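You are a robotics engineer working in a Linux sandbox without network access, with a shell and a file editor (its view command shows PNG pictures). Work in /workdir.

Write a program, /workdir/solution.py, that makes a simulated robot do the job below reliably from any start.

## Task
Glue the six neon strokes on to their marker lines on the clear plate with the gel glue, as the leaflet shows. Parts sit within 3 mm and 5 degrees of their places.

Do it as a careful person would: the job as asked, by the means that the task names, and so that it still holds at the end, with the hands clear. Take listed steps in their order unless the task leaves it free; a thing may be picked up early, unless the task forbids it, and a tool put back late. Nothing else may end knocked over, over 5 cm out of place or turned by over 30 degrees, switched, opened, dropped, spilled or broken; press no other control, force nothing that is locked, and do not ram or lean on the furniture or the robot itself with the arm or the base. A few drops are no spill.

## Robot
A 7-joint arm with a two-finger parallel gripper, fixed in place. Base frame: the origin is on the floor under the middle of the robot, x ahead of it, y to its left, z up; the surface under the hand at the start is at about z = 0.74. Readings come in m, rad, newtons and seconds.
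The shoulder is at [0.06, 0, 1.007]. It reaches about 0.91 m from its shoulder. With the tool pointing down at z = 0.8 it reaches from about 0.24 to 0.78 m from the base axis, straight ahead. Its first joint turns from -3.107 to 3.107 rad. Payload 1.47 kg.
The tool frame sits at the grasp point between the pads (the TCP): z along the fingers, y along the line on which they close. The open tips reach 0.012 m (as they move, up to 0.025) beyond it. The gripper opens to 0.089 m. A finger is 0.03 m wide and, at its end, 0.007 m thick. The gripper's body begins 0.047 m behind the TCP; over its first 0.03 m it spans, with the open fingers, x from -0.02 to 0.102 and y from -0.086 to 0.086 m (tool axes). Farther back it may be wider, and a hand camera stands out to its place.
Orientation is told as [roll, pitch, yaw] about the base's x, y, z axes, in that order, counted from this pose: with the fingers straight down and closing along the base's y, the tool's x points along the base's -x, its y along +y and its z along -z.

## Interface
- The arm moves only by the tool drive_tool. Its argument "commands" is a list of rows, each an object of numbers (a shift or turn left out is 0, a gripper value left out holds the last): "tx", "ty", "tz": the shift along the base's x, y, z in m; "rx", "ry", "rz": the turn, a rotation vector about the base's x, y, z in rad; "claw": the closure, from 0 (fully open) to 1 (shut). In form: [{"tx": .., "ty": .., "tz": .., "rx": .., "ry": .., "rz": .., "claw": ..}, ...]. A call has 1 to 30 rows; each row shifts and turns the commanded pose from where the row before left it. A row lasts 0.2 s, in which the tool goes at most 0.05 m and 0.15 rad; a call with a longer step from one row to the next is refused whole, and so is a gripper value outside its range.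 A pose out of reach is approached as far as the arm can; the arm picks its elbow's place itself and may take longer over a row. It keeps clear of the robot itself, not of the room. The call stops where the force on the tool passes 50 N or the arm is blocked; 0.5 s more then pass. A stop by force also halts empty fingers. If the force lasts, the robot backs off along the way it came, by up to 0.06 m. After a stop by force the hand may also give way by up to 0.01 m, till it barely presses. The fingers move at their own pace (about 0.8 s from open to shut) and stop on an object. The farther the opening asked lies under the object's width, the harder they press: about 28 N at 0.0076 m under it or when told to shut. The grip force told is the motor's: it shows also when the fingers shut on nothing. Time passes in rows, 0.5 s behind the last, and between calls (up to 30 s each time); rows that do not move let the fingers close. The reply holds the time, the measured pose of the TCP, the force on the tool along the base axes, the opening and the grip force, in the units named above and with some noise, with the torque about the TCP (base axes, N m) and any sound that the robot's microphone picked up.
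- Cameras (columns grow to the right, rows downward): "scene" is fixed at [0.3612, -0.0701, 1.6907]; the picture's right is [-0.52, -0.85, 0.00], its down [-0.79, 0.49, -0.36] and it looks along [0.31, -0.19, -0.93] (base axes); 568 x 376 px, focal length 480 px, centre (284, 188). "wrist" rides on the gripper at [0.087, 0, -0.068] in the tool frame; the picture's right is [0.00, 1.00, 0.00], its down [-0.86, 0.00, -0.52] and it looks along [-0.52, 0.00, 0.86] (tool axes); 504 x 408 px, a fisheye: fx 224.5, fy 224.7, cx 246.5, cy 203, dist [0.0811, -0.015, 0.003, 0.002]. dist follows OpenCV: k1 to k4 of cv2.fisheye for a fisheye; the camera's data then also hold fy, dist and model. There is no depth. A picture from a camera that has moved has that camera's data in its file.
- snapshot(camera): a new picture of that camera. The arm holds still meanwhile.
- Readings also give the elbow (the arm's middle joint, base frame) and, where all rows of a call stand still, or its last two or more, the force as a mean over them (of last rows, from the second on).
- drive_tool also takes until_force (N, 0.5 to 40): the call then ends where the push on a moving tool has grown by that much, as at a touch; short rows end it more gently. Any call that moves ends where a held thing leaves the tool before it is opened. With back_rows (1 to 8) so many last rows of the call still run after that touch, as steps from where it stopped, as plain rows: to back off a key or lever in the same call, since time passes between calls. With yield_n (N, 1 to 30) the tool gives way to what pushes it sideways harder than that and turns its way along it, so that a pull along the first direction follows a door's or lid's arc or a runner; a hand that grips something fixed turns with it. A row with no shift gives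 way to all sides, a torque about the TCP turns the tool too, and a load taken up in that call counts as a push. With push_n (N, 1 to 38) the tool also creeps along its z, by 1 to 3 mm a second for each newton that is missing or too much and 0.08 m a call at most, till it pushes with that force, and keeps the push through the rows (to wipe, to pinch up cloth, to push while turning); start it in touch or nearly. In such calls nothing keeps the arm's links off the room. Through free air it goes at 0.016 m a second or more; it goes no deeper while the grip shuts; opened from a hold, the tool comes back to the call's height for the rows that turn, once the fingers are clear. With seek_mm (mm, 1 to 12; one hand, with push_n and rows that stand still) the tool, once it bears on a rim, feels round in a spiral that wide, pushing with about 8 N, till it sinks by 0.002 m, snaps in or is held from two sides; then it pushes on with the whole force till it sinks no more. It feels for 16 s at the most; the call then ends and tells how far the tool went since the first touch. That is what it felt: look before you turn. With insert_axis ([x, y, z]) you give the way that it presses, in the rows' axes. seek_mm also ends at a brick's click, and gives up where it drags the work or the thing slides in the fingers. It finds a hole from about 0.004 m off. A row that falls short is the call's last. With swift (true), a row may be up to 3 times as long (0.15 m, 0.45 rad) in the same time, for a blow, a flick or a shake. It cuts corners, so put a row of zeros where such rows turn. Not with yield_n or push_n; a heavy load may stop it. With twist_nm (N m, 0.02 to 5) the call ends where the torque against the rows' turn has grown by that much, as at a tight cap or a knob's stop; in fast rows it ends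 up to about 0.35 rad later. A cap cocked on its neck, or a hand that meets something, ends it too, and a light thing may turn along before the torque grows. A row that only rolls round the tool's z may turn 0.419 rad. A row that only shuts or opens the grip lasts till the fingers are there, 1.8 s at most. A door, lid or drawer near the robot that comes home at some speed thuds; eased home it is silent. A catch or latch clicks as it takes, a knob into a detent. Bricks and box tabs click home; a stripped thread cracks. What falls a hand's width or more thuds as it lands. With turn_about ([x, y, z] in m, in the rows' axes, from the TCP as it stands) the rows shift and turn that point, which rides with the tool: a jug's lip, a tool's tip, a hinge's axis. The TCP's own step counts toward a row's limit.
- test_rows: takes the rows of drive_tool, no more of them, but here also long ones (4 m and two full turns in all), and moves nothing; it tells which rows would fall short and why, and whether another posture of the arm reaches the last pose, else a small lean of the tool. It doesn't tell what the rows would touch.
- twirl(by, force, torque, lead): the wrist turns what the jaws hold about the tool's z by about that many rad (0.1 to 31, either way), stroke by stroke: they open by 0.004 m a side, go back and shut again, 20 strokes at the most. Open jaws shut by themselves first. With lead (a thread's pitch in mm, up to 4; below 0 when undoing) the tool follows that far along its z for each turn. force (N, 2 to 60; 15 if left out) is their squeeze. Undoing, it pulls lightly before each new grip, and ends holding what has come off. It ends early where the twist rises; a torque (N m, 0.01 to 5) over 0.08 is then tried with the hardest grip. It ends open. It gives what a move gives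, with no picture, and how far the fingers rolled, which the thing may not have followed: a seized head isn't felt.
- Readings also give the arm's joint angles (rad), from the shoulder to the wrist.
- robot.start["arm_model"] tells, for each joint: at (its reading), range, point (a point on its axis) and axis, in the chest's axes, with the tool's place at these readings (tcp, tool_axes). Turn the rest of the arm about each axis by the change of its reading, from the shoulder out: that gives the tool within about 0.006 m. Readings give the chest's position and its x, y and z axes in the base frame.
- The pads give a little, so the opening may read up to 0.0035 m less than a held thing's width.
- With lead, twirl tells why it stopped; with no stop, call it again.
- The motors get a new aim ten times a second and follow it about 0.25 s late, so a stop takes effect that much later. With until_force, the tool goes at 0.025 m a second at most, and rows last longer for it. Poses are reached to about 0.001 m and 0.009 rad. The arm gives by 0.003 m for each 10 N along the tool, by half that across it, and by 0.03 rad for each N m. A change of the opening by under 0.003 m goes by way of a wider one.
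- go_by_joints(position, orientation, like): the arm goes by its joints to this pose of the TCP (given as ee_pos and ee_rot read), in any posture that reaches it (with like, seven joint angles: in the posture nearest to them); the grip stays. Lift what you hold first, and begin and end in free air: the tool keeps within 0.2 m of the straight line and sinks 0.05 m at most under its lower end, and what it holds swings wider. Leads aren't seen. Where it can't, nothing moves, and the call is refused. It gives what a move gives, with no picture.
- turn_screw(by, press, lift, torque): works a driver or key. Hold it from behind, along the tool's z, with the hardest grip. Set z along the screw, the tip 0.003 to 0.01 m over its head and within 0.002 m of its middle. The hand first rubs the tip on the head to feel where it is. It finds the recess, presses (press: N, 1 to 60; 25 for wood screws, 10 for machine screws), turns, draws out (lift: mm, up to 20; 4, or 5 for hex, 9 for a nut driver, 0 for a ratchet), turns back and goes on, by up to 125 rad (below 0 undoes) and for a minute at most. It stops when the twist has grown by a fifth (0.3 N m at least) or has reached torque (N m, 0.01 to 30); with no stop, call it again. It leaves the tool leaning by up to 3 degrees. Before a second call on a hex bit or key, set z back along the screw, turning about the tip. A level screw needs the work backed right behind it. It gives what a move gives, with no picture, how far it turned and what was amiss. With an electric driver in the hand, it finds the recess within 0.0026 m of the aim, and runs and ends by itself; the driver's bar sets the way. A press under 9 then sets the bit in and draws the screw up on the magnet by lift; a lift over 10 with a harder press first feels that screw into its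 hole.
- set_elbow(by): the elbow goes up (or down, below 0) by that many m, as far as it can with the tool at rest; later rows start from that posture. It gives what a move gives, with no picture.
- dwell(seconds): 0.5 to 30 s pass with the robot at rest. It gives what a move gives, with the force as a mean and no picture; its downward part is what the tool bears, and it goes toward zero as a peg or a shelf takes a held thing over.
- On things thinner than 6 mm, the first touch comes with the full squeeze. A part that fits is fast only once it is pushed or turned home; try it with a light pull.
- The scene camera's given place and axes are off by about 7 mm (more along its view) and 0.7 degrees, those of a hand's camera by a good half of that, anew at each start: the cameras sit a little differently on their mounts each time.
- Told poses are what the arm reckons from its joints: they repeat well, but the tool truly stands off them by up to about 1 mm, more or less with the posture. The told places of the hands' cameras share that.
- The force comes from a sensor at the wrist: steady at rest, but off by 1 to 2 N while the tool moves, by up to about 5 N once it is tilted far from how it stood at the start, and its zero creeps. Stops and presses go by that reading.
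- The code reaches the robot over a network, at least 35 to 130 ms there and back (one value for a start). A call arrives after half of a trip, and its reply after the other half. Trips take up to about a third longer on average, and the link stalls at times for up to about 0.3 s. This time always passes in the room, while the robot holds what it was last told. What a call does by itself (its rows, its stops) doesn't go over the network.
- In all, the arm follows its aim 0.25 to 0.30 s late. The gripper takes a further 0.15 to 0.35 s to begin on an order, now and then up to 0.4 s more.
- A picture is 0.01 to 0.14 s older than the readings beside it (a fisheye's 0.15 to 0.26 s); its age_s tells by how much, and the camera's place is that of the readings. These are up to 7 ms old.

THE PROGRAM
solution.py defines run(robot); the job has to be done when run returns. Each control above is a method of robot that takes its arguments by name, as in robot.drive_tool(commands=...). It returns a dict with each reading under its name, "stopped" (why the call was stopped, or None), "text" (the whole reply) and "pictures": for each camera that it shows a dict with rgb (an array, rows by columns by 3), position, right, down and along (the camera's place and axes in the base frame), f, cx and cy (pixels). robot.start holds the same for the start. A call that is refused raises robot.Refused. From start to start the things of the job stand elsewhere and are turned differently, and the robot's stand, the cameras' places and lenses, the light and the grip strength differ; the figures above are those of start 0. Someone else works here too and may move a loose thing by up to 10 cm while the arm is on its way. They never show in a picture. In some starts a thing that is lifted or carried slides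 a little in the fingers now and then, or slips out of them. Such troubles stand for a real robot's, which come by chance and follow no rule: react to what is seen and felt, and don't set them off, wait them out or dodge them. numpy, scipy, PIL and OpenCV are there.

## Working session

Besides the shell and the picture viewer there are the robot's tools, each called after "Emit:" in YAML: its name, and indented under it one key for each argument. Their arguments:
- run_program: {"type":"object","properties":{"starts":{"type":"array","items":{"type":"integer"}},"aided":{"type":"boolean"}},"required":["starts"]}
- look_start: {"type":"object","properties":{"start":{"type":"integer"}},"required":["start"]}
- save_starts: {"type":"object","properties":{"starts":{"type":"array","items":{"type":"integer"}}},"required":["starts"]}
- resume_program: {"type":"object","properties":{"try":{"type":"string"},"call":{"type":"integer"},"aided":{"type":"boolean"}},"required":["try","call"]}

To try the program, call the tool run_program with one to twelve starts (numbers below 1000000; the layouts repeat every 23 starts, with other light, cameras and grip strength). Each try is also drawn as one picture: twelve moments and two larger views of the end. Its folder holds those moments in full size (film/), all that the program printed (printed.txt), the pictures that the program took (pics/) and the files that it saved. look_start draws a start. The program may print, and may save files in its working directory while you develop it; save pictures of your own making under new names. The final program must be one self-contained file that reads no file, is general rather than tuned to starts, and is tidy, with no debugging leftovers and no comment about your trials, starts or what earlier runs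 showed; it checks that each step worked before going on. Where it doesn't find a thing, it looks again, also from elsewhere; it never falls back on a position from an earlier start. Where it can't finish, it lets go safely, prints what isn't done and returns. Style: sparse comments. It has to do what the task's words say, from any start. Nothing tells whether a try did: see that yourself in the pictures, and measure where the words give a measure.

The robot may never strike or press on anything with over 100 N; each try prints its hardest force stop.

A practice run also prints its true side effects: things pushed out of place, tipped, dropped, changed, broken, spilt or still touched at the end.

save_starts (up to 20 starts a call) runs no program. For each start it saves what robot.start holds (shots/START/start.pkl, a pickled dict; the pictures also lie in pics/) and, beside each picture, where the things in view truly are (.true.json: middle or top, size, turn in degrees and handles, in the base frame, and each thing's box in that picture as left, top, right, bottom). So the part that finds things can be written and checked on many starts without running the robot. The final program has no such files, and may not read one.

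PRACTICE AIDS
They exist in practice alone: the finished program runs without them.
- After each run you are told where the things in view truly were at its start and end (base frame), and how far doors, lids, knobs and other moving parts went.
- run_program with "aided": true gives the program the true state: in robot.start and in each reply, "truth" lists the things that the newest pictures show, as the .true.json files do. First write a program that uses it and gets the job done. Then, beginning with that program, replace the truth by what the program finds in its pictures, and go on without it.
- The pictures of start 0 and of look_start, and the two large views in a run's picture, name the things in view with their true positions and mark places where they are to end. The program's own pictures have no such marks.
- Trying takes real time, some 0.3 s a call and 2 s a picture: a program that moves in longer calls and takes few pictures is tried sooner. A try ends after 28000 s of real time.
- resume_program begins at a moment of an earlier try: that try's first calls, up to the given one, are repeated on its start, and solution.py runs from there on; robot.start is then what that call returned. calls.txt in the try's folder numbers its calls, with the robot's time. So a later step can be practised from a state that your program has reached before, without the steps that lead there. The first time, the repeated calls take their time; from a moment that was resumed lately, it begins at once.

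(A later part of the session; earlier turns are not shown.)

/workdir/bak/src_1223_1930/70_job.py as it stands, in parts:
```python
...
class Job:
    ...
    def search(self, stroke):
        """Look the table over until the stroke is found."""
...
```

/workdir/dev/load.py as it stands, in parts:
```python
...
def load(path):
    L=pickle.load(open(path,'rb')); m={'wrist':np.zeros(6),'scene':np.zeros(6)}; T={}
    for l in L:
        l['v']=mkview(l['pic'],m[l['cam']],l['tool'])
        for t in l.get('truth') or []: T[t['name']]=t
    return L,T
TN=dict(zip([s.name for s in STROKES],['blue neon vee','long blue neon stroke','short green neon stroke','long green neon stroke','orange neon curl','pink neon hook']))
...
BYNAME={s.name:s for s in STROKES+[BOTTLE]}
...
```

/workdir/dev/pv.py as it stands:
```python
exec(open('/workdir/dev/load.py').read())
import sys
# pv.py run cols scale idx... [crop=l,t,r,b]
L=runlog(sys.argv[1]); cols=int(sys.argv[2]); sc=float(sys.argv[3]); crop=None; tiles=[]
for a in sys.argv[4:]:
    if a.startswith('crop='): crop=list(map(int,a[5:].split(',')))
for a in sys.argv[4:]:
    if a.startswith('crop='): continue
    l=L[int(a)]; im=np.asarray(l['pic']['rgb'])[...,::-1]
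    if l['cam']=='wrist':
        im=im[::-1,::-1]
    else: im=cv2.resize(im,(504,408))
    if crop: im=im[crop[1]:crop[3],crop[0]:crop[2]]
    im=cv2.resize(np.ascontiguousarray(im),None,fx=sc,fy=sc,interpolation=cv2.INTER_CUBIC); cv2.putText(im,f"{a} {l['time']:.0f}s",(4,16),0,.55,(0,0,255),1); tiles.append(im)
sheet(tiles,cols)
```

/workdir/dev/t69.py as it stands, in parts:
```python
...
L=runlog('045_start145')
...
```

Emit:
run_program:
  starts: [138,141,145,136,146,147,148,149,150,151,152,153]
  aided: true

```text
start 138: the program ran to its end; ended at 1093 s after 771 calls; force stops 0; side effects: none; picture: runs/049_start138/film.png
truly, at the start (base frame, m): blue neon vee middle [0.751, -0.003, 0.748], turned -22.0 degrees; long blue neon stroke middle [0.555, -0.016, 0.748], turned 54.0 degrees; short green neon stroke middle [0.632, -0.115, 0.748], turned 154.0 degrees; long green neon stroke middle [0.517, -0.435, 0.748], turned 108.0 degrees; orange neon curl middle [0.709, -0.112, 0.748], turned -132.0 degrees; pink neon hook middle [0.55, -0.613, 0.748], turned 150.0 degrees; marked clear plate middle [0.62, -0.28, 0.745], turned -90.0 degrees
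truly, at the end (base frame, m): blue neon vee middle [0.617, -0.281, 0.755], turned -90.0 degrees; long blue neon stroke middle [0.66, -0.28, 0.756], turned 90.0 degrees; short green neon stroke middle [0.564, -0.28, 0.756], turned 90.0 degrees; long green neon stroke middle [0.537, -0.28, 0.755], turned 90.0 degrees; orange neon curl middle [0.68, -0.222, 0.755], turned -90.0 degrees; pink neon hook middle [0.688, -0.318, 0.755], turned -90.0 degrees; marked clear plate middle [0.62, -0.28, 0.745], turned -90.0 degrees; gel glue bottle middle [0.736, -0.476, 0.8], turned -172.0 degrees
the short green stroke did not stick; trying again
the arm did not get there (stopped in row 13: the held thing left the tool; the commanded pose is now the measured one); trying again
the arm did not get there (stopped in row 3: the held thing left the tool; the commanded pose is now the measured one); trying again
the arm did not get there (stopped in row 5: the held thing left the tool; the commanded pose is now the measured one); trying again

start 141: the program ran to its end; ended at 644 s after 431 calls; force stops 0; side effects: none; picture: runs/049_start141/film.png
truly, at the start (base frame, m): blue neon vee middle [0.534, 0.034, 0.748], turned -55.0 degrees; long blue neon stroke middle [0.374, -0.029, 0.748], turned 79.0 degrees; short green neon stroke middle [0.544, -0.068, 0.748], turned -152.0 degrees; long green neon stroke middle [0.633, -0.464, 0.748], turned -75.0 degrees; orange neon curl middle [0.684, 0.013, 0.748], turned -63.0 degrees; pink neon hook middle [0.553, -0.497, 0.748], turned -34.0 degrees; new module middle [0.52, 0.225, 0.749], turned -84.0 degrees; arrow sign board middle [0.57, 0.415, 0.763], turned -90.0 degrees; scrap tray middle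 [0.645, 0.185, 0.752], turned -90.0 degrees
truly, at the end (base frame, m): blue neon vee middle [0.568, -0.23, 0.755], turned -90.0 degrees; long blue neon stroke middle [0.61, -0.23, 0.755], turned 90.0 degrees; short green neon stroke middle [0.515, -0.23, 0.755], turned -90.0 degrees; long green neon stroke middle [0.487, -0.231, 0.756], turned -90.0 degrees; orange neon curl middle [0.63, -0.172, 0.756], turned -89.0 degrees; pink neon hook middle [0.639, -0.268, 0.755], turned -90.0 degrees; marked clear plate middle [0.571, -0.23, 0.745], turned -90.0 degrees; gel glue bottle middle [0.684, -0.424, 0.8], turned -90.0 degrees; cocktail sign leaflet middle [0.839, -0.258, 0.873], turned -88.0 degrees

start 145: the program ran to its end; ended at 734 s after 514 calls; force stops 0; side effects: none; picture: runs/049_start145/film.png
truly, at the start (base frame, m): blue neon vee middle [0.645, 0.041, 0.748], turned 128.0 degrees; long blue neon stroke middle [0.46, -0.025, 0.748], turned 33.0 degrees; short green neon stroke middle [0.576, -0.073, 0.748], turned -49.0 degrees; long green neon stroke middle [0.512, -0.513, 0.748], turned -102.0 degrees; orange neon curl middle [0.416, 0.061, 0.748], turned -95.0 degrees; pink neon hook middle [0.387, -0.198, 0.748], turned 9.0 degrees; marked clear plate middle [0.57, -0.23, 0.745], turned -90.0 degrees; gel glue bottle middle [0.685, -0.425, 0.8], turned -90.0 degrees; cocktail sign leaflet middle [0.844, -0.164, 0.873], turned -88.0 degrees; new module middle [0.52, 0.225, 0.749], turned -84.0 degrees; scrap tray middle [0.645, 0.185, 0.752], turned -90.0 degrees
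truly, at the end (base frame, m): blue neon vee middle [0.569, -0.229, 0.755], turned -90.0 degrees; long blue neon stroke middle [0.61, -0.229, 0.755], turned 90.0 degrees; short green neon stroke middle [0.516, -0.23, 0.755], turned -90.0 degrees; long green neon stroke middle [0.487, -0.23, 0.756], turned -90.0 degrees; orange neon curl middle [0.632, -0.172, 0.755], turned -92.0 degrees; pink neon hook middle [0.64, -0.266, 0.756], turned -90.0 degrees; marked clear plate middle [0.57, -0.23, 0.745], turned -90.0 degrees; gel glue bottle middle [0.685, -0.426, 0.8], turned -170.0 degrees; cocktail sign leaflet middle [0.844, -0.164, 0.873], turned -88.0 degrees
the arm did not get there (stopped in row 9: the held thing left the tool; the commanded pose is now the measured one); trying again
not done: the long green stroke is glued on, but is not seen to stand on its line

start 136: the program ran to its end; ended at 1131 s after 780 calls; force stops 0; side effects: none; picture: runs/049_start136/film.png
truly, at the start (base frame, m): blue neon vee middle [0.579, 0.237, 0.748], turned -96.0 degrees; long blue neon stroke middle [0.45, 0.166, 0.748], turned 26.0 degrees; short green neon stroke middle [0.432, 0.041, 0.748], turned 39.0 degrees; long green neon stroke middle [0.569, -0.314, 0.748], turned -55.0 degrees; orange neon curl middle [0.782, 0.261, 0.748], turned 119.0 degrees; pink neon hook middle [0.476, -0.317, 0.748], turned 6.0 degrees; new module middle [0.52, 0.425, 0.749], turned -84.0 degrees
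truly, at the end (base frame, m): blue neon vee middle [0.568, -0.03, 0.756], turned -90.0 degrees; long blue neon stroke middle [0.611, -0.03, 0.755], turned -90.0 degrees; short green neon stroke middle [0.515, -0.029, 0.755], turned 90.0 degrees; long green neon stroke middle [0.487, -0.031, 0.755], turned -90.0 degrees; orange neon curl middle [0.632, 0.029, 0.755], turned -91.0 degrees; pink neon hook middle [0.639, -0.065, 0.755], turned -90.0 degrees; marked clear plate middle [0.57, -0.029, 0.745], turned -90.0 degrees; gel glue bottle middle [0.686, -0.225, 0.8], turned -117.0 degrees; cocktail sign leaflet middle [0.841, -0.087, 0.873], turned -90.0 degrees
the arm did not get there (stopped in row 11: the held thing left the tool; the commanded pose is now the measured one); trying again
the arm did not get there (stopped in row 13: the held thing left the tool; the commanded pose is now the measured one); trying again
the arm did not get there (stopped in row 9: the held thing left the tool; the commanded pose is now the measured one); trying again
the arm did not get there (stopped in row 30: the held thing left the tool; the commanded pose is now the measured one); trying again

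start 146: the program ran to its end; ended at 2952 s after 1989 calls; force stops 0; side effects: none; picture: runs/049_start146/film.png
truly, at the start (base frame, m): blue neon vee middle [0.623, 0.117, 0.748], turned 107.0 degrees; long blue neon stroke middle [0.507, 0.149, 0.748], turned 120.0 degrees; short green neon stroke middle [0.696, 0.02, 0.748], turned 118.0 degrees; long green neon stroke middle [0.61, -0.318, 0.748], turned 130.0 degrees; orange neon curl middle [0.775, 0.124, 0.748], turned 85.0 degrees; pink neon hook middle [0.526, -0.319, 0.748], turned -35.0 degrees; marked clear plate middle [0.62, -0.13, 0.745], turned -90.0 degrees; gel glue bottle middle [0.735, -0.325, 0.8], turned -90.0 degrees
truly, at the end (base frame, m): blue neon vee middle [0.617, -0.13, 0.756], turned -90.0 degrees; long blue neon stroke middle [0.66, -0.129, 0.756], turned 90.0 degrees; short green neon stroke middle [0.565, -0.13, 0.755], turned 90.0 degrees; long green neon stroke middle [0.537, -0.129, 0.756], turned 90.0 degrees; orange neon curl middle [0.597, 0.02, 0.748], turned 120.0 degrees; pink neon hook middle [0.526, -0.319, 0.748], turned -35.0 degrees; marked clear plate middle [0.62, -0.129, 0.745], turned -90.0 degrees; scrap tray middle [0.695, 0.285, 0.752], turned -90.0 degrees; new module middle [0.57, 0.325, 0.749], turned -84.0 degrees; cocktail sign leaflet middle [0.912, -0.206, 0.873], turned -88.0 degrees; gel glue bottle middle [0.735, -0.326, 0.8], turned -89.0 degrees
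the arm did not get there (stopped in row 7: the held thing left the tool; the commanded pose is now the measured one); trying again
the arm did not get there (stopped in row 17: the held thing left the tool; the commanded pose is now the measured one); trying again
the arm did not get there (stopped in row 30: the held thing left the tool; the commanded pose is now the measured one); trying again
the arm did not get there (stopped in row 24: the held thing left the tool; the commanded pose is now the measured one); trying again
the orange curl could not be laid ready; trying again
the orange curl could not be laid ready; trying again
the orange curl could not be laid ready; trying again
stopped: the arm did not get there (stopped in row 24: the held thing left the tool; the commanded pose is now the measured one)
not done: the orange curl is not glued on its line
not done: the pink hook is not glued on its line

start 147: the program ran to its end; ended at 666 s after 427 calls; force stops 0; side effects: none; picture: runs/049_start147/film.png
truly, at the start (base frame, m): blue neon vee middle [0.563, 0.334, 0.748], turned 89.0 degrees; long blue neon stroke middle [0.399, 0.377, 0.748], turned 7.0 degrees; short green neon stroke middle [0.724, -0.066, 0.748], turned 67.0 degrees; long green neon stroke middle [0.599, -0.184, 0.748], turned 43.0 degrees; orange neon curl middle [0.38, 0.223, 0.748], turned 33.0 degrees; pink neon hook middle [0.428, -0.171, 0.748], turned -81.0 degrees; new module middle [0.52, 0.525, 0.749], turned -84.0 degrees; marked clear plate middle [0.57, 0.07, 0.745], turned -90.0 degrees
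truly, at the end (base frame, m): blue neon vee middle [0.568, 0.07, 0.756], turned -90.0 degrees; long blue neon stroke middle [0.61, 0.071, 0.755], turned -91.0 degrees; short green neon stroke middle [0.516, 0.071, 0.755], turned -91.0 degrees; long green neon stroke middle [0.487, 0.07, 0.755], turned 90.0 degrees; orange neon curl middle [0.631, 0.128, 0.755], turned -90.0 degrees; pink neon hook middle [0.638, 0.033, 0.755], turned -91.0 degrees; marked clear plate middle [0.57, 0.07, 0.745], turned -90.0 degrees; gel glue bottle middle [0.685, -0.125, 0.8], turned -91.0 degrees; cocktail sign leaflet middle [0.869, 0.07, 0.873], turned -90.0 degrees

start 148: the program ran to its end; ended at 1366 s after 959 calls; force stops 0; side effects: none; picture: runs/049_start148/film.png
truly, at the start (base frame, m): blue neon vee middle [0.495, 0.079, 0.748], turned 55.0 degrees; long blue neon stroke middle [0.392, -0.088, 0.748], turned -56.0 degrees; short green neon stroke middle [0.391, -0.333, 0.748], turned -38.0 degrees; long green neon stroke middle [0.533, -0.514, 0.748], turned -11.0 degrees; orange neon curl middle [0.64, 0.051, 0.748], turned -132.0 degrees; pink neon hook middle [0.581, -0.388, 0.748], turned 47.0 degrees; marked clear plate middle [0.57, -0.18, 0.745], turned -90.0 degrees; gel glue bottle middle [0.685, -0.375, 0.8], turned -90.0 degrees
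truly, at the end (base frame, m): blue neon vee middle [0.568, -0.181, 0.755], turned -90.0 degrees; long blue neon stroke middle [0.611, -0.181, 0.755], turned -90.0 degrees; short green neon stroke middle [0.516, -0.18, 0.755], turned -90.0 degrees; long green neon stroke middle [0.487, -0.18, 0.756], turned 90.0 degrees; orange neon curl middle [0.633, -0.123, 0.756], turned -91.0 degrees; pink neon hook middle [0.639, -0.219, 0.755], turned -89.0 degrees; marked clear plate middle [0.57, -0.18, 0.745], turned -90.0 degrees; gel glue bottle middle [0.686, -0.376, 0.8], turned -112.0 degrees; cocktail sign leaflet middle [0.825, -0.192, 0.873], turned -87.0 degrees
the blue vee did not stick; trying again
the fingers did not close on the short green stroke; trying again
the arm did not get there (stopped in row 2: the held thing left the tool; the commanded pose is now the measured one); trying again
the glue bottle slipped out of the fingers; trying again
the arm did not get there (stopped in row 10: the held thing left the tool; the commanded pose is now the measured one); trying again
the arm did not get there (stopped in row 9: the held thing left the tool; the commanded pose is now the measured one); trying again

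start 149: the program ran to its end; ended at 1022 s after 651 calls; force stops 0; side effects: none; picture: runs/049_start149/film.png
truly, at the start (base frame, m): blue neon vee middle [0.623, 0.076, 0.748], turned 177.0 degrees; long blue neon stroke middle [0.391, -0.084, 0.748], turned 133.0 degrees; short green neon stroke middle [0.565, -0.36, 0.748], turned 75.0 degrees; long green neon stroke middle [0.462, -0.282, 0.748], turned 33.0 degrees; orange neon curl middle [0.751, 0.152, 0.748], turned 84.0 degrees; pink neon hook middle [0.654, -0.275, 0.748], turned -178.0 degrees; marked clear plate middle [0.62, -0.13, 0.745], turned -90.0 degrees
truly, at the end (base frame, m): blue neon vee middle [0.619, -0.129, 0.755], turned -90.0 degrees; long blue neon stroke middle [0.661, -0.13, 0.756], turned 90.0 degrees; short green neon stroke middle [0.565, -0.129, 0.755], turned 90.0 degrees; long green neon stroke middle [0.537, -0.13, 0.755], turned 90.0 degrees; orange neon curl middle [0.681, -0.071, 0.755], turned -91.0 degrees; pink neon hook middle [0.689, -0.168, 0.755], turned -90.0 degrees; marked clear plate middle [0.62, -0.13, 0.745], turned -90.0 degrees; gel glue bottle middle [0.736, -0.325, 0.8], turned -124.0 degrees; cocktail sign leaflet middle [0.873, -0.212, 0.873], turned -89.0 degrees
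the arm did not get there (stopped in row 8: the held thing left the tool; the commanded pose is now the measured one); trying again
the glue bottle slipped out of the fingers; trying again

start 150: the program ran to its end; ended at 1280 s after 916 calls; force stops 0; side effects: none; picture: runs/049_start150/film.png
truly, at the start (base frame, m): blue neon vee middle [0.683, 0.136, 0.748], turned 75.0 degrees; long blue neon stroke middle [0.461, -0.125, 0.748], turned -56.0 degrees; short green neon stroke middle [0.463, -0.198, 0.748], turned -91.0 degrees; long green neon stroke middle [0.682, -0.431, 0.748], turned -176.0 degrees; orange neon curl middle [0.497, 0.078, 0.748], turned 51.0 degrees; pink neon hook middle [0.591, -0.409, 0.748], turned -142.0 degrees
truly, at the end (base frame, m): blue neon vee middle [0.669, -0.13, 0.755], turned -90.0 degrees; long blue neon stroke middle [0.711, -0.129, 0.756], turned -90.0 degrees; short green neon stroke middle [0.615, -0.13, 0.755], turned -90.0 degrees; long green neon stroke middle [0.587, -0.132, 0.755], turned -90.0 degrees; orange neon curl middle [0.731, -0.071, 0.756], turned -91.0 degrees; pink neon hook middle [0.739, -0.167, 0.755], turned -90.0 degrees; marked clear plate middle [0.67, -0.13, 0.745], turned -90.0 degrees; gel glue bottle middle [0.786, -0.325, 0.8], turned 112.0 degrees
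the blue vee has slid in the fingers; trying again
the arm did not get there (stopped in row 11: the held thing left the tool; the commanded pose is now the measured one); trying again
the arm did not get there (stopped in row 10: the held thing left the tool; the commanded pose is now the measured one); trying again
the arm did not get there (stopped in row 5: the held thing left the tool; the commanded pose is now the measured one); trying again
the arm did not get there (stopped in row 16: the held thing left the tool; the commanded pose is now the measured one); trying again

start 151: the program ran to its end; ended at 609 s after 406 calls; force stops 0; side effects: none; picture: runs/049_start151/film.png
truly, at the start (base frame, m): blue neon vee middle [0.502, 0.131, 0.748], turned -166.0 degrees; long blue neon stroke middle [0.334, -0.067, 0.748], turned 22.0 degrees; short green neon stroke middle [0.727, -0.283, 0.748], turned -148.0 degrees; long green neon stroke middle [0.499, -0.398, 0.748], turned 27.0 degrees; orange neon curl middle [0.59, -0.015, 0.748], turned -38.0 degrees; pink neon hook middle [0.371, -0.22, 0.748], turned -85.0 degrees; new module middle [0.52, 0.275, 0.749], turned -84.0 degrees; scrap tray middle [0.645, 0.235, 0.752], turned -90.0 degrees; arrow sign board middle [0.57, 0.465, 0.763], turned -90.0 degrees
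truly, at the end (base frame, m): blue neon vee middle [0.569, -0.18, 0.756], turned -90.0 degrees; long blue neon stroke middle [0.61, -0.18, 0.755], turned 90.0 degrees; short green neon stroke middle [0.516, -0.181, 0.755], turned -90.0 degrees; long green neon stroke middle [0.487, -0.18, 0.755], turned 90.0 degrees; orange neon curl middle [0.63, -0.122, 0.755], turned -91.0 degrees; pink neon hook middle [0.639, -0.216, 0.755], turned -90.0 degrees; marked clear plate middle [0.57, -0.18, 0.745], turned -90.0 degrees; gel glue bottle middle [0.685, -0.375, 0.8], turned -92.0 degrees; cocktail sign leaflet middle [0.869, -0.18, 0.873], turned -90.0 degrees

start 152: the program ran to its end; ended at 1584 s after 1081 calls; force stops 0; side effects: none; picture: runs/049_start152/film.png
truly, at the start (base frame, m): blue neon vee middle [0.407, 0.291, 0.748], turned 88.0 degrees; long blue neon stroke middle [0.398, 0.042, 0.748], turned 82.0 degrees; short green neon stroke middle [0.707, -0.201, 0.748], turned -97.0 degrees; long green neon stroke middle [0.365, -0.069, 0.748], turned -159.0 degrees; orange neon curl middle [0.626, 0.303, 0.748], turned -160.0 degrees; pink neon hook middle [0.473, -0.101, 0.748], turned -157.0 degrees; marked clear plate middle [0.57, 0.07, 0.745], turned -90.0 degrees; gel glue bottle middle [0.685, -0.125, 0.8], turned -90.0 degrees; cocktail sign leaflet middle [0.839, 0.055, 0.873], turned -95.0 degrees
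truly, at the end (base frame, m): blue neon vee middle [0.569, 0.071, 0.755], turned -90.0 degrees; long blue neon stroke middle [0.61, 0.07, 0.755], turned 90.0 degrees; short green neon stroke middle [0.515, 0.07, 0.755], turned -90.0 degrees; long green neon stroke middle [0.487, 0.073, 0.755], turned -90.0 degrees; orange neon curl middle [0.631, 0.128, 0.755], turned -90.0 degrees; pink neon hook middle [0.638, 0.033, 0.755], turned -89.0 degrees; marked clear plate middle [0.57, 0.07, 0.745], turned -90.0 degrees; gel glue bottle middle [0.686, -0.125, 0.8], turned 17.0 degrees; cocktail sign leaflet middle [0.839, 0.055, 0.873], turned -95.0 degrees
the glue bottle slipped out of the fingers; trying again
the arm did not get there (stopped in row 9: the held thing left the tool; the commanded pose is now the measured one); trying again
the arm did not get there (stopped in row 5: the held thing left the tool; the commanded pose is now the measured one); trying again
the glue bottle slipped out of the fingers; trying again
the arm did not get there (stopped in row 25: the held thing left the tool; the commanded pose is now the measured one); trying again
the arm did not get there (stopped in row 13: the held thing left the tool; the commanded pose is now the measured one); trying again
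the glue is too old; trying again
the arm did not get there (stopped in row 1: the held thing left the tool; the commanded pose is now the measured one); trying again

start 153: the program ran to its end; ended at 659 s after 418 calls; force stops 0; side effects: none; picture: runs/049_start153/film.png
truly, at the start (base frame, m): blue neon vee middle [0.58, 0.011, 0.748], turned -151.0 degrees; long blue neon stroke middle [0.472, -0.031, 0.748], turned 89.0 degrees; short green neon stroke middle [0.387, -0.46, 0.748], turned 60.0 degrees; long green neon stroke middle [0.424, -0.327, 0.748], turned -54.0 degrees; orange neon curl middle [0.71, -0.057, 0.748], turned -55.0 degrees; pink neon hook middle [0.589, -0.487, 0.748], turned 115.0 degrees
truly, at the end (base frame, m): blue neon vee middle [0.568, -0.23, 0.755], turned -90.0 degrees; long blue neon stroke middle [0.61, -0.229, 0.755], turned 90.0 degrees; short green neon stroke middle [0.516, -0.23, 0.756], turned 90.0 degrees; long green neon stroke middle [0.487, -0.23, 0.755], turned -90.0 degrees; orange neon curl middle [0.63, -0.172, 0.755], turned -91.0 degrees; pink neon hook middle [0.638, -0.267, 0.755], turned -90.0 degrees; marked clear plate middle [0.57, -0.229, 0.745], turned -90.0 degrees; gel glue bottle middle [0.685, -0.425, 0.8], turned -91.0 degrees; cocktail sign leaflet middle [0.867, -0.238, 0.873], turned -89.0 degrees
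```

```bash
cd /workdir; python3 dev/sum.py 49 146 145 | cut -c1-200; grep -h "ROLLED\|EARLY" runs/049_*/out.txt | cut -c1-150
```

```text
# 049_start145
  level 0.7488 0.7467
  blue vee    age 38.4 [1. 0. 0.] 0.0 tilt 0 n-0.0 n-1.4
  long blue   age 36.2 [0. 1. 0.] 180.0 tilt 0 n1.7 n0.4
    !  252.7 p35 hold glue bottle 0.94 [-0. -0.2 -2.6 0.3 -0. -0. ] 0.0255 old err [0.5 0.3 4.1] tilt 0 new err [ 0.4 -0.1 1.5] tilt 0
    !  268.2 p38 hold glue bottle 0.91 [ 0. -0.4 -2.9 0.1 -0. -0. ] 0.0255 old err [-1. -0.5 4. ] tilt 0 new err [-1.1 -1. 1. ] tilt 0
  short gree  age 36.0 [0. 0. 0.] 0.0 tilt 0 n1.3 n0.4
  long green  age 31.9 [-1. -1. 1.] 0.0 tilt 0 n1.2 n0.3
    !  473.8 p63 carry orange curl 124 0.0495 err [-2.4 -0. 2. ] 2 tilt 3
  orange cur  age 36.6 [ 1.6 -1. 0. ] -2.0 tilt 2 n0.9 n0.4
    !  520.4 p67 TROUBLE the arm did not get there (stopped in row 9: the held thing left the tool; the commanded pose is now the measured one) 
    !  544.7 p74 made out glue bottle 0.57 Fallen [ 725.1 -258.4 739.4 -0.4 0.9 90.5] 1
    !  563.7 p78 made out glue bottle 0.75 Fallen [ 722.9 -260.9 742.2 0.3 -0.3 91.7] 0
    !  563.7 p78 seen Fallen err [ 0.3 -1.9 1.8] tilt 90
    !  604.0 p84 made out glue bottle 0.84 Fallen [561.6 -52.3 741.6 -0.8 0.9 89. ] 1
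    !  604.0 p84 seen Fallen err [0.3 0.1 1.6] tilt 90
    !  622.2 p86 hold glue bottle 0.83 [-0.1 -0.2 0.5 0. -0. -0. ] 0.0255 old err [-0.3 1.1 4. ] tilt 1 new err [-0.4 1. 4.5] tilt 1
    !  624.0 p87 hold glue bottle 0.79 [-0.1 -0.1 0.7 0.1 0. -0. ] 0.0255 old err [0.3 1. 4. ] tilt 1 new err [0.2 0.8 4.7] tilt 1
    !  692.4 p98 carry pink hook 60 0.0081 err [ 0.5 -0.6 3. ] 0 tilt 1
    !  729.5 p102 final short green stroke 0.69 [0.53 0.48] TRUE [1. 0. 0.] 0.0 tilt 0
    !  729.5 p102 final long green stroke 0.46 [2.87 1.08] TRUE [0. 0. 1.] 0.0 tilt 0
    !  729.5 p102 final orange curl 0.78 [0.65 1.62] TRUE [2.6 0. 0. ] -2.0 tilt 2
    !  729.5 p102 final pink hook 0.9 [0.93 0.34] TRUE [2. 1.6 1. ] 0.0 tilt 0
  pink hook   age 32.1 [2. 1.6 1. ] 0.0 tilt 0 n0.6 n-0.3
# 049_start146
  level 0.7467 0.7462
  blue vee    age 38.7 [ 0. -1. 1.] 0.0 tilt 0 n1.0 n0.3
  long blue   age 40.7 [0. 1. 1.] 180.0 tilt 1 n1.6 n0.4
  short gree  age 39.1 [ 0. -1. 0.] 180.0 tilt 0 n0.2 n-1.0
  long green  age 40.5 [0. 0. 1.] 180.0 tilt 0 n1.5 n0.3
    !  505.6 p62 TROUBLE the arm did not get there (stopped in row 7: the held thing left the tool; the commanded pose is now the measured one) 
    !  525.0 p69 made out orange curl 0.86 Tumbled [786.6 122.5 740.3 4.4 7.4 62.4] 8
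    !  544.4 p73 made out orange curl 0.97 Stroke [787.8 122.3 740.5 0.4 -0. 65.6] 0
    !  544.4 p73 twin 1 -0.011 0.281 h 1.4
    !  544.4 p73 twin 179 0 0.292 h -1.0
    !  544.4 p73 seen Tumbled err [-0.2 -2.8 -1.4] tilt 0 / 179
    !  544.4 p73 turning 0.05 tilts [179. 104. 17. 57.] fall 0.0104
    !  591.7 p79 made out orange curl 0.94 Tumbled [677.2 51.4 756.7 6.8 114.1 112.7] 89
    !  591.7 p79 twin 89 0 0.265 h 9.9
    !  591.7 p79 twin 90 0 0.248 h 9.9
    !  591.7 p79 seen Tumbled err [ 0.5 -0.4 0.4] tilt 90 / 90
    !  591.7 p79 turning 0.05 tilts [90. 17. 18. 56.] fall 0.0064
    !  642.9 p85 made out orange curl 0.97 Stroke [ 677.1 60.6 740.7 1.2 -0.4 -177.5] 1
    !  642.9 p85 twin 1 -0.005 0.218 h 1.7
    !  642.9 p85 twin 179 0 0.228 h -0.9
    !  642.9 p85 seen Tumbled err [ 2.5 0.2 -1.2] tilt 0 / 179
    !  642.9 p85 turning 0.05 tilts [179. 106. 17. 57.] fall 0.004
    !  667.4 p86 TROUBLE the arm did not get there (stopped in row 17: the held thing left the tool; the commanded pose is now the measured one) 
    !  693.7 p93 made out orange curl 0.91 Tumbled [ 682.8 68.7 753.1 -5.9 -119.3 115.6] 91
    !  711.1 p97 made out orange curl 0.94 Tumbled [ 683.3 68.8 754.7 -7.9 -118.9 117.2] 90
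    !  711.1 p97 twin 90 0 0.217 h 6.2
  orange cur  r0/0.05
  73.9 p13 EARLY touch 0.010700894971455432
 967.5 p144 ROLLED [ 2.31 -0.53 -0.86] err [ 1.5 -1.7 -0.1] tilt 0
 642.6 p105 ROLLED [-2.16 -0.1  -1.3 ] err [-2.9  0.4 -1.4] tilt 0
 395.6 p49 ROLLED [ 2.85 -0.11 -0.93] err [ 1.8 -0.9 -0.6] tilt 0
```

```bash
cd /workdir; grep -H " final " runs/049_start14[58]/out.txt runs/049_start15[02]/out.txt | cut -c10-170; python3 dev/t51.py 049 2>&1 | tail -20
```

```text
start145/out.txt: 729.5 p102 final blue vee 0.8 [0.51 0.21] TRUE [1. 1. 0.] 0.0 tilt 0
start145/out.txt: 729.5 p102 final long blue stroke 0.82 [1.3  0.04] TRUE [0. 1. 0.] 180.0 tilt 0
start145/out.txt: 729.5 p102 final short green stroke 0.69 [0.53 0.48] TRUE [1. 0. 0.] 0.0 tilt 0
start145/out.txt: 729.5 p102 final long green stroke 0.46 [2.87 1.08] TRUE [0. 0. 1.] 0.0 tilt 0
start145/out.txt: 729.5 p102 final orange curl 0.78 [0.65 1.62] TRUE [2.6 0.  0. ] -2.0 tilt 2
start145/out.txt: 729.5 p102 final pink hook 0.9 [0.93 0.34] TRUE [2.  1.6 1. ] 0.0 tilt 0
start148/out.txt:1362.3 p200 final blue vee 0.76 [1.74 0.25] TRUE [ 0. -1.  0.] 0.0 tilt 0
start148/out.txt:1362.3 p200 final long blue stroke 0.97 [0.24 0.07] TRUE [ 1. -1.  0.] 0.0 tilt 0
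start148/out.txt:1362.3 p200 final short green stroke 0.79 [0.88 0.46] TRUE [1. 0. 0.] 0.0 tilt 1
start148/out.txt:1362.3 p200 final long green stroke 0.86 [2.   0.56] TRUE [0. 0. 1.] 180.0 tilt 1
start148/out.txt:1362.3 p200 final orange curl 0.8 [2.64 1.81] TRUE [ 3.6 -1.   1. ] -1.0 tilt 2
start148/out.txt:1362.3 p200 final pink hook 0.86 [0.58 0.4 ] TRUE [ 1.  -1.4  0. ] 1.0 tilt 0
start150/out.txt:1276.1 p198 final blue vee 0.77 [0.37 0.12] TRUE [1. 0. 0.] 0.0 tilt 0
start150/out.txt:1276.1 p198 final long blue stroke 0.96 [0.58 0.24] TRUE [1. 1. 1.] 0.0 tilt 0
start150/out.txt:1276.1 p198 final short green stroke 0.76 [1.05 2.46] TRUE [0. 0. 0.] 0.0 tilt 0
start150/out.txt:1276.1 p198 final long green stroke 0.79 [3.15 0.07] TRUE [-0. -2.  0.] 0.0 tilt 0
start150/out.txt:1276.1 p198 final orange curl 0.77 [1.5 0. ] TRUE [1.6 1.  1. ] -1.0 tilt 0
start150/out.txt:1276.1 p198 final pink hook 0.91 [0.37 0.15] TRUE [1.  0.6 0. ] 0.0 tilt 0
start152/out.txt:1580.8 p240 final blue vee 0.84 [0.13 0.1 ] TRUE [1. 1. 0.] 0.0 tilt 0
start152/out.txt:1580.8 p240 final long blue stroke 0.98 [0.13 0.26] TRUE [0. 0. 0.] 180.0 tilt 0
start152/out.txt:1580.8 p240 final short green stroke 0.76 [0.53 0.33] TRUE [0. 0. 0.] 0.0 tilt 0
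start152/out.txt:1580.8 p240 final long green stroke 0.79 [2.89 0.24] TRUE [0. 3. 0.] 0.0 tilt 0
start152/out.txt:1580.8 p240 final orange curl 0.73 [1.64 0.03] TRUE [1.6 0.  0. ] 0.0 tilt 0
start152/out.txt:1580.8 p240 final pink hook 0.86 [0.28 0.44] TRUE [0.  0.6 0. ] 1.0 tilt 0
long blue stroke 12 
 mean [ 0.1  0.2  0.  -0.   0.2 -0.   0.5 -0.2  0.2] 
 sd   [0.5 0.3 0.6 0.4 0.6 0.7 0.5 0.7 0.1]
short green stroke 13 
 mean [ 0.   0.6 -0.1  0.   0.1 -0.   0.1  0.1  2.2] 
 sd   [0.5 0.4 0.7 0.3 0.6 0.6 0.6 0.7 4.9]
long green stroke 12 
 mean [ 0.1  0.3  0.1  0.2  0.3 -0.1  0.4 -0.1  0.9] 
 sd   [0.8 0.5 0.7 0.4 0.6 0.7 1.  0.5 2.4]
    049_start150 [ 0.6 -0.2  0.4  0.1  0.8  0.8  2.   0.   8.9]
    049_start152 [ 2.1 -0.4  1.4 -0.4  0.5  1.1  2.   0.   0.2]
orange curl 11 
 mean [-0.3  0.1 -0.7  0.2  0.   0.2 -0.7  0.2  1. ] 
 sd   [0.6 0.5 1.3 0.5 0.3 0.7 1.5 0.9 2.5]
    049_start136 [-0.8 -0.5 -2.4 -0.5  0.7  1.3 -2.5  0.5  0.4]
    049_start148 [-0.2 -0.1 -2.5  0.1 -0.1  1.4 -3.3  1.7  0.2]
pink hook 11 
 mean [-0.1  0.2  0.1  0.2 -0.   0.  -0.1 -0.1  2.4] 
 sd   [0.4 0.5 0.8 0.4 0.6 0.8 1.  0.9 3.7]
    049_start145 [ 0.4  1.1  0.7  0.4  0.5 -2.1  1.3 -2.2  0.2]
```

```bash
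cd /workdir; cat dev/t51.py; for s in 148 136 145; do echo "# $s"; awk '/==== orange/{f=1} /==== pink/{f=0} f' runs/049_start$s/out.txt | grep " over \| took \| carry \| down \| off \| pull\| plate" | tail -9 | cut -c1-160; done; echo "# 152"; awk '/==== long green/{f=1} /==== orange/{f=0} f' runs/049_start152/out.txt | grep " over \| took \| carry \| down \| off \| pull\| plate" | tail -9 | cut -c1-160
```

```text
exec(open('/workdir/dev/load.py').read())
import sys,re,os,time
rows={}
for d in sorted(sum([glob.glob(f'/workdir/runs/{int(a):03d}_*') for a in sys.argv[1:]],[])):
    if not os.path.exists(d+'/log.pkl'): continue
    L=runlog(d[14:]); lines=open(d+'/out.txt').read().split('\n')
    for k,line in enumerate(lines):
        if ' off TRUE' in line:
            i=int(re.search(r' p(\d+) ',line)[1]); c=L[i-1]; h=L[i-2]
            if not c['held'] or c['held'] not in TN: continue
            s=BYNAME[c['held']]; n=TN[s.name]
            if n not in c['T'] or n not in h['T'] or L[i]['T'][n]['tilt']>2: continue
            def loc(l,e):
                x=-l['tool'][:3,0]*[1,1,0]; x/=norm(x); return np.array([e@x,e@np.cross(UP,x)])*1000
            ov=[x for x in lines[:k] if ' over ' in x][-1]; e0=np.array(re.search(r'err \[(.*?)\]',ov)[1].split(),float)/1000
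            e1=centre(s,c['tool']@c['in_hand'])-c['T'][n]['centre']
            p=L[i]['T'].get('marked clear plate'); P=L[i]['plate']
            ep=P[:3,3]-p['centre']
            e2=np.array(re.search(r'TRUE \[(.*?)\]',line)[1].split(),float)/1000
            dn=np.array(re.search(r'\[(.*?)\]',[x for x in lines[:k] if ' down ' in x][-1])[1].split(),float)
            rows.setdefault(s.name,[]).append((d[14:],np.r_[-loc(h,e0),-loc(c,e1),loc(c,ep),loc(c,e2),np.degrees(np.arccos(-c['tool'][2,2]))]))
print('true-believed: hover(x,y) carry(x,y) | plate believed-true | final | lean')
for k,r in rows.items():
    a=np.array([x[1] for x in r]); print(k,len(r),'\n mean',a.mean(0).round(1),'\n sd  ',a.std(0).round(1))
    for d,x in r:
        if norm(x[6:8])>1.9: print('   ',d,x.round(1))
# 148
1224.5 p184 over orange curl 0.99 [-0.  -0.3  0. ] err [-0.   0.2  0.7] 0 tilt 0 cost 0.25
1229.5 p184 took [-0.6  0.5  0.3  0.   0.1 -0. ] [0.3, -0.9, 0.5]
1236.5 p185 plate 18 [ 0.7 -0.2  0.1]
1236.5 p185 carry orange curl 100 0.0496 err [-2.5 -0.4  0.7] 2 tilt 4
1243.3 p185 down [ 0.9 -0.1  0.9  0.1  0.1  0.5] [0.4, -0.8, 2.7] 4.4
1244.5 p186 plate 9 [-0.2 -0.  -0. ]
1244.5 p186 off TRUE [ 3.6 -1.   1. ] -1.0 tilt 2
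1264.8 p186 pull -0.2 [0.5, -0.2, 0.5] 0.0496
1266.3 p186 pull -1.3 [0.8, -1.6, 0.3] 0.0496
# 136
 986.9 p148 over orange curl 0.98 [ 0.9 -1.4  0.4] err [-0.1  0.9  0.3] 0 tilt 0 cost 0.25
 992.5 p148 took [ 0.3  0.   0.6  0.3 -0.1 -0.1] [0.2, 0.5, 0.8]
 999.2 p149 plate 27 [ 0.4 -0.6  0.1]
 999.2 p149 carry orange curl 40 0.0497 err [-2.2 -0.9 -0. ] 1 tilt 1
1004.3 p149 down [-0.2  0.2  0.3 -0.   0.2 -0. ] [-1.2, 0.4, 4.1] 4.6
1005.5 p150 plate 11 [ 1.2 -0.2 -0. ]
1005.5 p150 off TRUE [2.6 0.  0. ] -1.0 tilt 0
1025.5 p150 pull 0.7 [0.3, 1.7, 0.7] 0.0497
1027.3 p150 pull -0.3 [0.6, -0.1, 0.7] 0.0497
# 145
 462.0 p62 over orange curl 0.98 [-0.1 -0.   0.4] err [-0.1 -0.2  1.8] 0 tilt 0 cost 0.25
 467.2 p62 took [-0.   0.  -0.3  0.3 -0.2 -0.1] [0.7, 0.5, 0.0]
 473.8 p63 plate 21 [ 1.1 -0.  -0.2]
 473.8 p63 carry orange curl 124 0.0495 err [-2.4 -0.   2. ] 2 tilt 3
 478.6 p63 down [ 0.5 -0.4  0.8 -0.1  0.1 -0.3] [-0.7, 0.6, 2.2] 4.9
 480.1 p64 plate 8 [ 0.9 -0.2 -0. ]
 480.1 p64 off TRUE [ 1.6 -1.   0. ] -2.0 tilt 2
 499.4 p64 pull 0.9 [0.7, 0.1, 0.1] 0.0495
 500.6 p64 pull 0.4 [0.4, -0.9, -0.1] 0.0495
# 152
1340.2 p213 over long green stroke 0.99 [-2.4  0.9 -0. ] err [-2.1 -0.4  0.5] 0 tilt 0 cost 0.25
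1344.8 p213 took [0.2 0.4 0.3 0.2 0.1 0.1] [0.2, -1.2, -0.1]
1350.2 p214 plate 8 [-0.8 -0.1  0.1]
1350.2 p214 carry long green stroke 0 0.0079 err [-0.4 -1.4  0.9] 1 tilt 1
1355.5 p214 down [ 0.6 -0.   1.1  0.1 -0.1 -0. ] [-0.5, -0.9, 3.3] 4.9
1357.5 p215 plate 5 [-0.5  0.5  0. ]
1357.5 p215 off TRUE [0. 2. 0.] 0.0 tilt 0
1377.7 p215 pull 0.2 [1.2, -1.1, -0.1] 0.0079
1378.7 p215 pull 0.2 [-0.6, -1.4, 3.3] 0.0079
```

```bash
cd /workdir; python3 dev/pv.py 049_start146 4 1.6 70 71 72 73 82 83 84 85 crop=130,110,380,330
```

```text
(no output)
```

View /tmp/a.png

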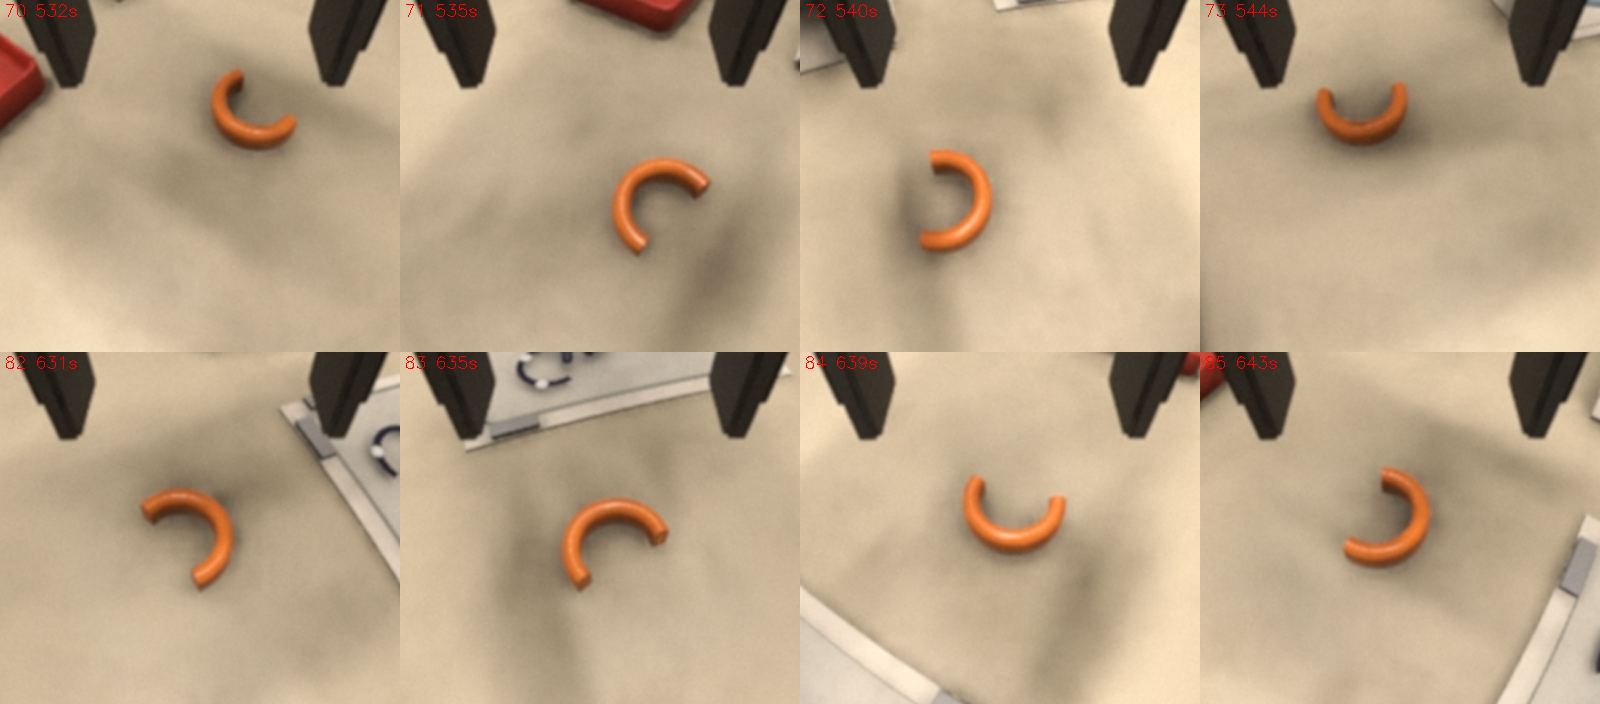

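```bash
cd /workdir; cat > dev/t71.py <<'E'
exec(open('/workdir/dev/load.py').read())
import re,os
C=[]
for f in sorted(glob.glob('runs/0[234]*/out.txt')):
    d=f.split('/')[1]; txt=open(f).read()
    if ' seen ' not in txt or not os.path.exists(f[:-7]+'log.pkl'): continue
    lines=txt.split('\n'); L=None; name=None
    for k,l in enumerate(lines):
        m=re.search(r' p(\d+) made out (.*?) \d\.\d',l)
        if m: name=m[2]
        m=re.search(r' p(\d+) seen (Stroke|Tumbled) err .* tilt (\d+)',l)
        if m and name in BYNAME and (int(m[3])<12 or int(m[3])>168) and not BYNAME[name].straight:
            i=int(m[1])
            if L is None: L=pickle.load(open(f[:-7]+'log.pkl','rb'))
            if i>=len(L) or L[i].get('told') is None: continue
            t={t['name']:t for t in L[i]['truth']}.get(TN[name])
            if t is None: continue
            C.append(dict(d=d,i=i,name=name,tilt=int(m[3]),t=t,logs=[{k:v for k,v in x.items() if k!='truth'} for x in L[i-3:i+1]],said=m[2],tw=[x[x.index('twin'):] for x in lines[k-2:k] if 'twin' in x]))
pickle.dump(C,open('/tmp/updown.pkl','wb'))
for c in C: print(c['d'],c['i'],c['name'][:6],c['tilt'],c['said'],c['tw'])
E
python3 dev/t71.py | cut -c1-150
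```

```text
035_start13 21 orange 180 Tumbled ['twin 1 -0.004 0.253 h 2.0', 'twin 180 0 0.222 h -0.5']
035_start13 33 orange 0 Stroke ['twin 2 0.062 0.309 h 1.9', 'twin 177 0 0.309 h -0.5']
035_start9 21 orange 180 Tumbled ['twin 0 -0.015 0.216 h 2.3', 'twin 180 0 0.18 h -0.3']
035_start9 33 orange 0 Stroke ['twin 1 0.062 0.266 h 1.1', 'twin 179 0 0.274 h -1.5']
035_start9 144 pink h 180 Tumbled ['twin 179 0 0.245 h -1.0', 'twin 1 -0.018 0.648 h 1.8']
035_start9 150 pink h 0 Stroke ['twin 1 0.024 0.208 h 0.8', 'twin 178 0 0.646 h -1.8']
036_start13 21 pink h 0 Stroke ['twin 0 0.011 0.252 h 1.0', 'twin 178 0 0.675 h -1.3']
037_start100 27 blue v 0 Stroke ['twin 179 0 0.389 h -0.9', 'twin 0 0.036 0.387 h 1.4']
037_start106 66 orange 0 Stroke ['twin 0 0.057 0.22 h 1.4', 'twin 180 0 0.228 h -1.1']
038_start103 68 orange 0 Stroke ['twin 2 0.015 0.369 h 1.9', 'twin 178 0 0.371 h -0.5']
038_start111 28 blue v 0 Stroke ['twin 0 0.012 0.264 h 1.4', 'twin 180 0 0.251 h -1.1']
038_start111 70 blue v 0 Stroke ['twin 1 0.01 0.371 h 8.5', 'twin 179 0 0.367 h 5.9']
039_start1 13 orange 0 Stroke ['twin 0 0.064 0.231 h 0.7', 'twin 179 0 0.218 h -1.7']
039_start1 21 blue v 0 Stroke ['twin 0 0.044 0.247 h 1.0', 'twin 180 0 0.229 h -1.5']
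039_start108 13 orange 0 Stroke ['twin 0 0.022 0.312 h 1.4', 'twin 180 0 0.33 h -1.1']
039_start108 21 blue v 0 Stroke ['twin 0 0.025 0.198 h 1.4', 'twin 180 0 0.223 h -1.2']
040_start1 13 orange 0 Stroke ['twin 0 0.052 0.232 h 0.8', 'twin 179 0 0.212 h -1.6']
040_start1 25 blue v 0 Stroke ['twin 0 0.063 0.199 h 1.1', 'twin 179 0 0.211 h -1.4']
040_start108 13 orange 0 Stroke ['twin 1 0.03 0.26 h 1.2', 'twin 180 0 0.249 h -1.2']
040_start108 25 blue v 0 Stroke ['twin 0 0.024 0.273 h 1.7', 'twin 179 0 0.252 h -0.8']
041_start112 28 blue v 0 Stroke ['twin 0 0.013 0.183 h 1.9', 'twin 180 0 0.171 h -0.6']
041_start117 72 orange 0 Stroke ['twin 0 0.006 0.221 h 1.6', 'twin 180 0 0.224 h -0.9']
041_start117 97 orange 180 Tumbled ['twin 0 -0.015 0.247 h 2.6', 'twin 180 0 0.22 h -0.0']
041_start117 109 orange 0 Stroke ['twin 1 0.007 0.294 h 1.1', 'twin 179 0 0.309 h -1.5']
041_start118 81 pink h 0 Stroke ['twin 1 -0.007 0.194 h 2.0', 'twin 180 0 0.681 h -0.8']
041_start119 32 blue v 0 Stroke ['twin 0 0.036 0.336 h 1.6', 'twin 180 0 0.318 h -0.9']
041_start119 51 blue v 0 Stroke ['twin 1 0.037 0.214 h 1.3', 'twin 179 0 0.215 h -1.2']
041_start119 70 blue v 0 Stroke ['twin 1 0.032 0.296 h 8.5', 'twin 180 0 0.295 h 6.3']
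041_start119 150 orange 0 Stroke ['twin 0 0.025 0.401 h 1.1', 'twin 180 0 0.384 h -1.5']
042_start124 28 blue v 0 Stroke ['twin 0 0.072 0.218 h 1.1', 'twin 179 0 0.228 h -1.3']
042_start125 79 pink h 0 Stroke ['twin 0 0.015 0.201 h 1.7', 'twin 179 0 0.627 h -0.8']
042_start127 29 blue v 0 Stroke ['twin 1 0.003 0.198 h 1.0', 'twin 180 0 0.192 h -1.5']
042_start130 28 blue v 0 Stroke ['twin 1 0.036 0.292 h 1.6', 'twin 180 0 0.298 h -1.0']
042_start131 119 orange 0 Stroke ['twin 0 0.019 0.337 h 1.5', 'twin 178 0 0.326 h -0.9']
042_start131 131 orange 0 Stroke ['twin 2 0.014 0.441 h 2.1', 'twin 179 0 0.453 h -0.2']
042_start132 28 blue v 0 Stroke ['twin 0 0.018 0.299 h 8.9', 'twin 180 0 0.329 h 6.4']
042_start132 93 orange 0 Stroke ['twin 1 0.007 0.207 h 1.3', 'twin 179 0 0.211 h -1.2']
042_start132 139 pink h 0 Stroke ['twin 1 -0.006 0.22 h 0.6', 'twin 177 0 0.654 h -1.8']
045_start137 168 pink h 0 Stroke ['twin 0 0.013 0.189 h 1.3', 'twin 180 0 0.633 h -1.5']
045_start142 30 blue v 0 Stroke ['twin 0 0.031 0.216 h 0.4', 'twin 180 0 0.228 h -2.0']
045_start145 158 orange 0 Stroke ['twin 0 0.074 0.228 h 1.1', 'twin 180 0 0.233 h -1.4']
049_start136 29 blue v 0 Stroke ['twin 1 0.009 0.341 h 0.7', 'twin 179 0 0.354 h -1.8']
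049_start136 139 orange 0 Stroke ['twin 0 0.016 0.25 h 1.6', 'twin 180 0 0.248 h -0.9']
049_start146 73 orange 0 Tumbled ['twin 1 -0.011 0.281 h 1.4', 'twin 179 0 0.292 h -1.0']
049_start146 85 orange 0 Tumbled ['twin 1 -0.005 0.218 h 1.7', 'twin 179 0 0.228 h -0.9']
049_start146 109 orange 180 Tumbled ['twin 1 -0.019 0.232 h 3.1', 'twin 179 0 0.206 h 0.6']
049_start146 121 orange 0 Tumbled ['twin 1 -0.004 0.226 h 1.5', 'twin 180 0 0.237 h -1.1']
049_start146 133 orange 180 Tumbled ['twin 1 -0.017 0.253 h 2.8', 'twin 179 0 0.206 h 0.3']
049_start146 145 orange 0 Tumbled ['twin 1 -0.004 0.274 h 1.6', 'twin 179 0 0.268 h -0.9']
049_start146 163 orange 180 Tumbled ['twin 2 -0.019 0.334 h 2.5', 'twin 179 0 0.294 h -0.1']
049_start146 175 orange 0 Tumbled ['twin 1 -0.005 0.244 h 1.5', 'twin 179 0 0.242 h -1.0']
049_start146 187 orange 0 Tumbled ['twin 1 -0.006 0.234 h 1.1', 'twin 179 0 0.238 h -1.4']
049_start146 193 orange 0 Tumbled ['twin 1 -0.006 0.202 h 1.6', 'twin 179 0 0.204 h -0.9']
049_start146 199 orange 180 Tumbled ['twin 1 -0.016 0.222 h 2.6', 'twin 179 0 0.194 h 0.1']
049_start146 205 orange 0 Tumbled ['twin 0 -0.008 0.212 h 1.5', 'twin 180 0 0.212 h -1.0']
049_start146 211 orange 180 Tumbled ['twin 0 -0.019 0.214 h 2.6', 'twin 180 0 0.172 h 0.1']
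049_start146 223 orange 0 Tumbled ['twin 0 -0.006 0.203 h 1.7', 'twin 180 0 0.203 h -0.8']
049_start146 237 orange 180 Tumbled ['twin 1 -0.017 0.208 h 2.7', 'twin 179 0 0.168 h 0.2']
049_start146 249 orange 0 Tumbled ['twin 1 -0.004 0.198 h 1.3', 'twin 179 0 0.199 h -1.2']
049_start146 261 orange 0 Tumbled ['twin 2 -0.007 0.286 h 1.7', 'twin 178 0 0.291 h -0.8']
049_start146 273 orange 0 Tumbled ['twin 1 -0.004 0.216 h 1.5', 'twin 179 0 0.212 h -0.9']
049_start146 285 orange 0 Tumbled ['twin 0 -0.004 0.174 h 1.6', 'twin 180 0 0.179 h -0.9']
049_start146 293 orange 180 Tumbled ['twin 0 -0.016 0.288 h 2.2', 'twin 179 0 0.258 h -0.3']
049_start146 305 orange 0 Tumbled ['twin 0 -0.004 0.187 h 1.3', 'twin 180 0 0.19 h -1.2']
049_start146 311 orange 180 Tumbled ['twin 0 -0.019 0.227 h 2.4', 'twin 180 0 0.195 h -0.2']
049_start146 323 orange 0 Tumbled ['twin 0 -0.005 0.21 h 1.7', 'twin 180 0 0.212 h -0.9']
049_start146 335 orange 0 Tumbled ['twin 0 -0.006 0.174 h 1.6', 'twin 180 0 0.177 h -0.8']
049_start146 341 orange 180 Tumbled ['twin 0 -0.016 0.23 h 3.0', 'twin 180 0 0.197 h 0.5']
049_start146 355 orange 0 Tumbled ['twin 1 -0.007 0.242 h 1.5', 'twin 179 0 0.24 h -0.9']
049_start146 361 orange 180 Tumbled ['twin 1 -0.019 0.253 h 2.8', 'twin 179 0 0.213 h 0.2']
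049_start146 373 orange 0 Tumbled ['twin 1 -0.008 0.24 h 1.6', 'twin 179 0 0.238 h -0.9']
049_start148 175 orange 0 Stroke ['twin 1 0.028 0.214 h 1.2', 'twin 179 0 0.237 h -1.3']
049_start150 132 orange 0 Stroke ['twin 2 0.016 0.252 h 1.3', 'twin 178 0 0.265 h -1.2']
049_start150 184 pink h 0 Stroke ['twin 0 0.002 0.224 h 1.3', 'twin 178 0 0.669 h -1.3']
049_start152 98 blue v 0 Stroke ['twin 0 0.049 0.289 h 8.8', 'twin 179 0 0.31 h 6.4']
```

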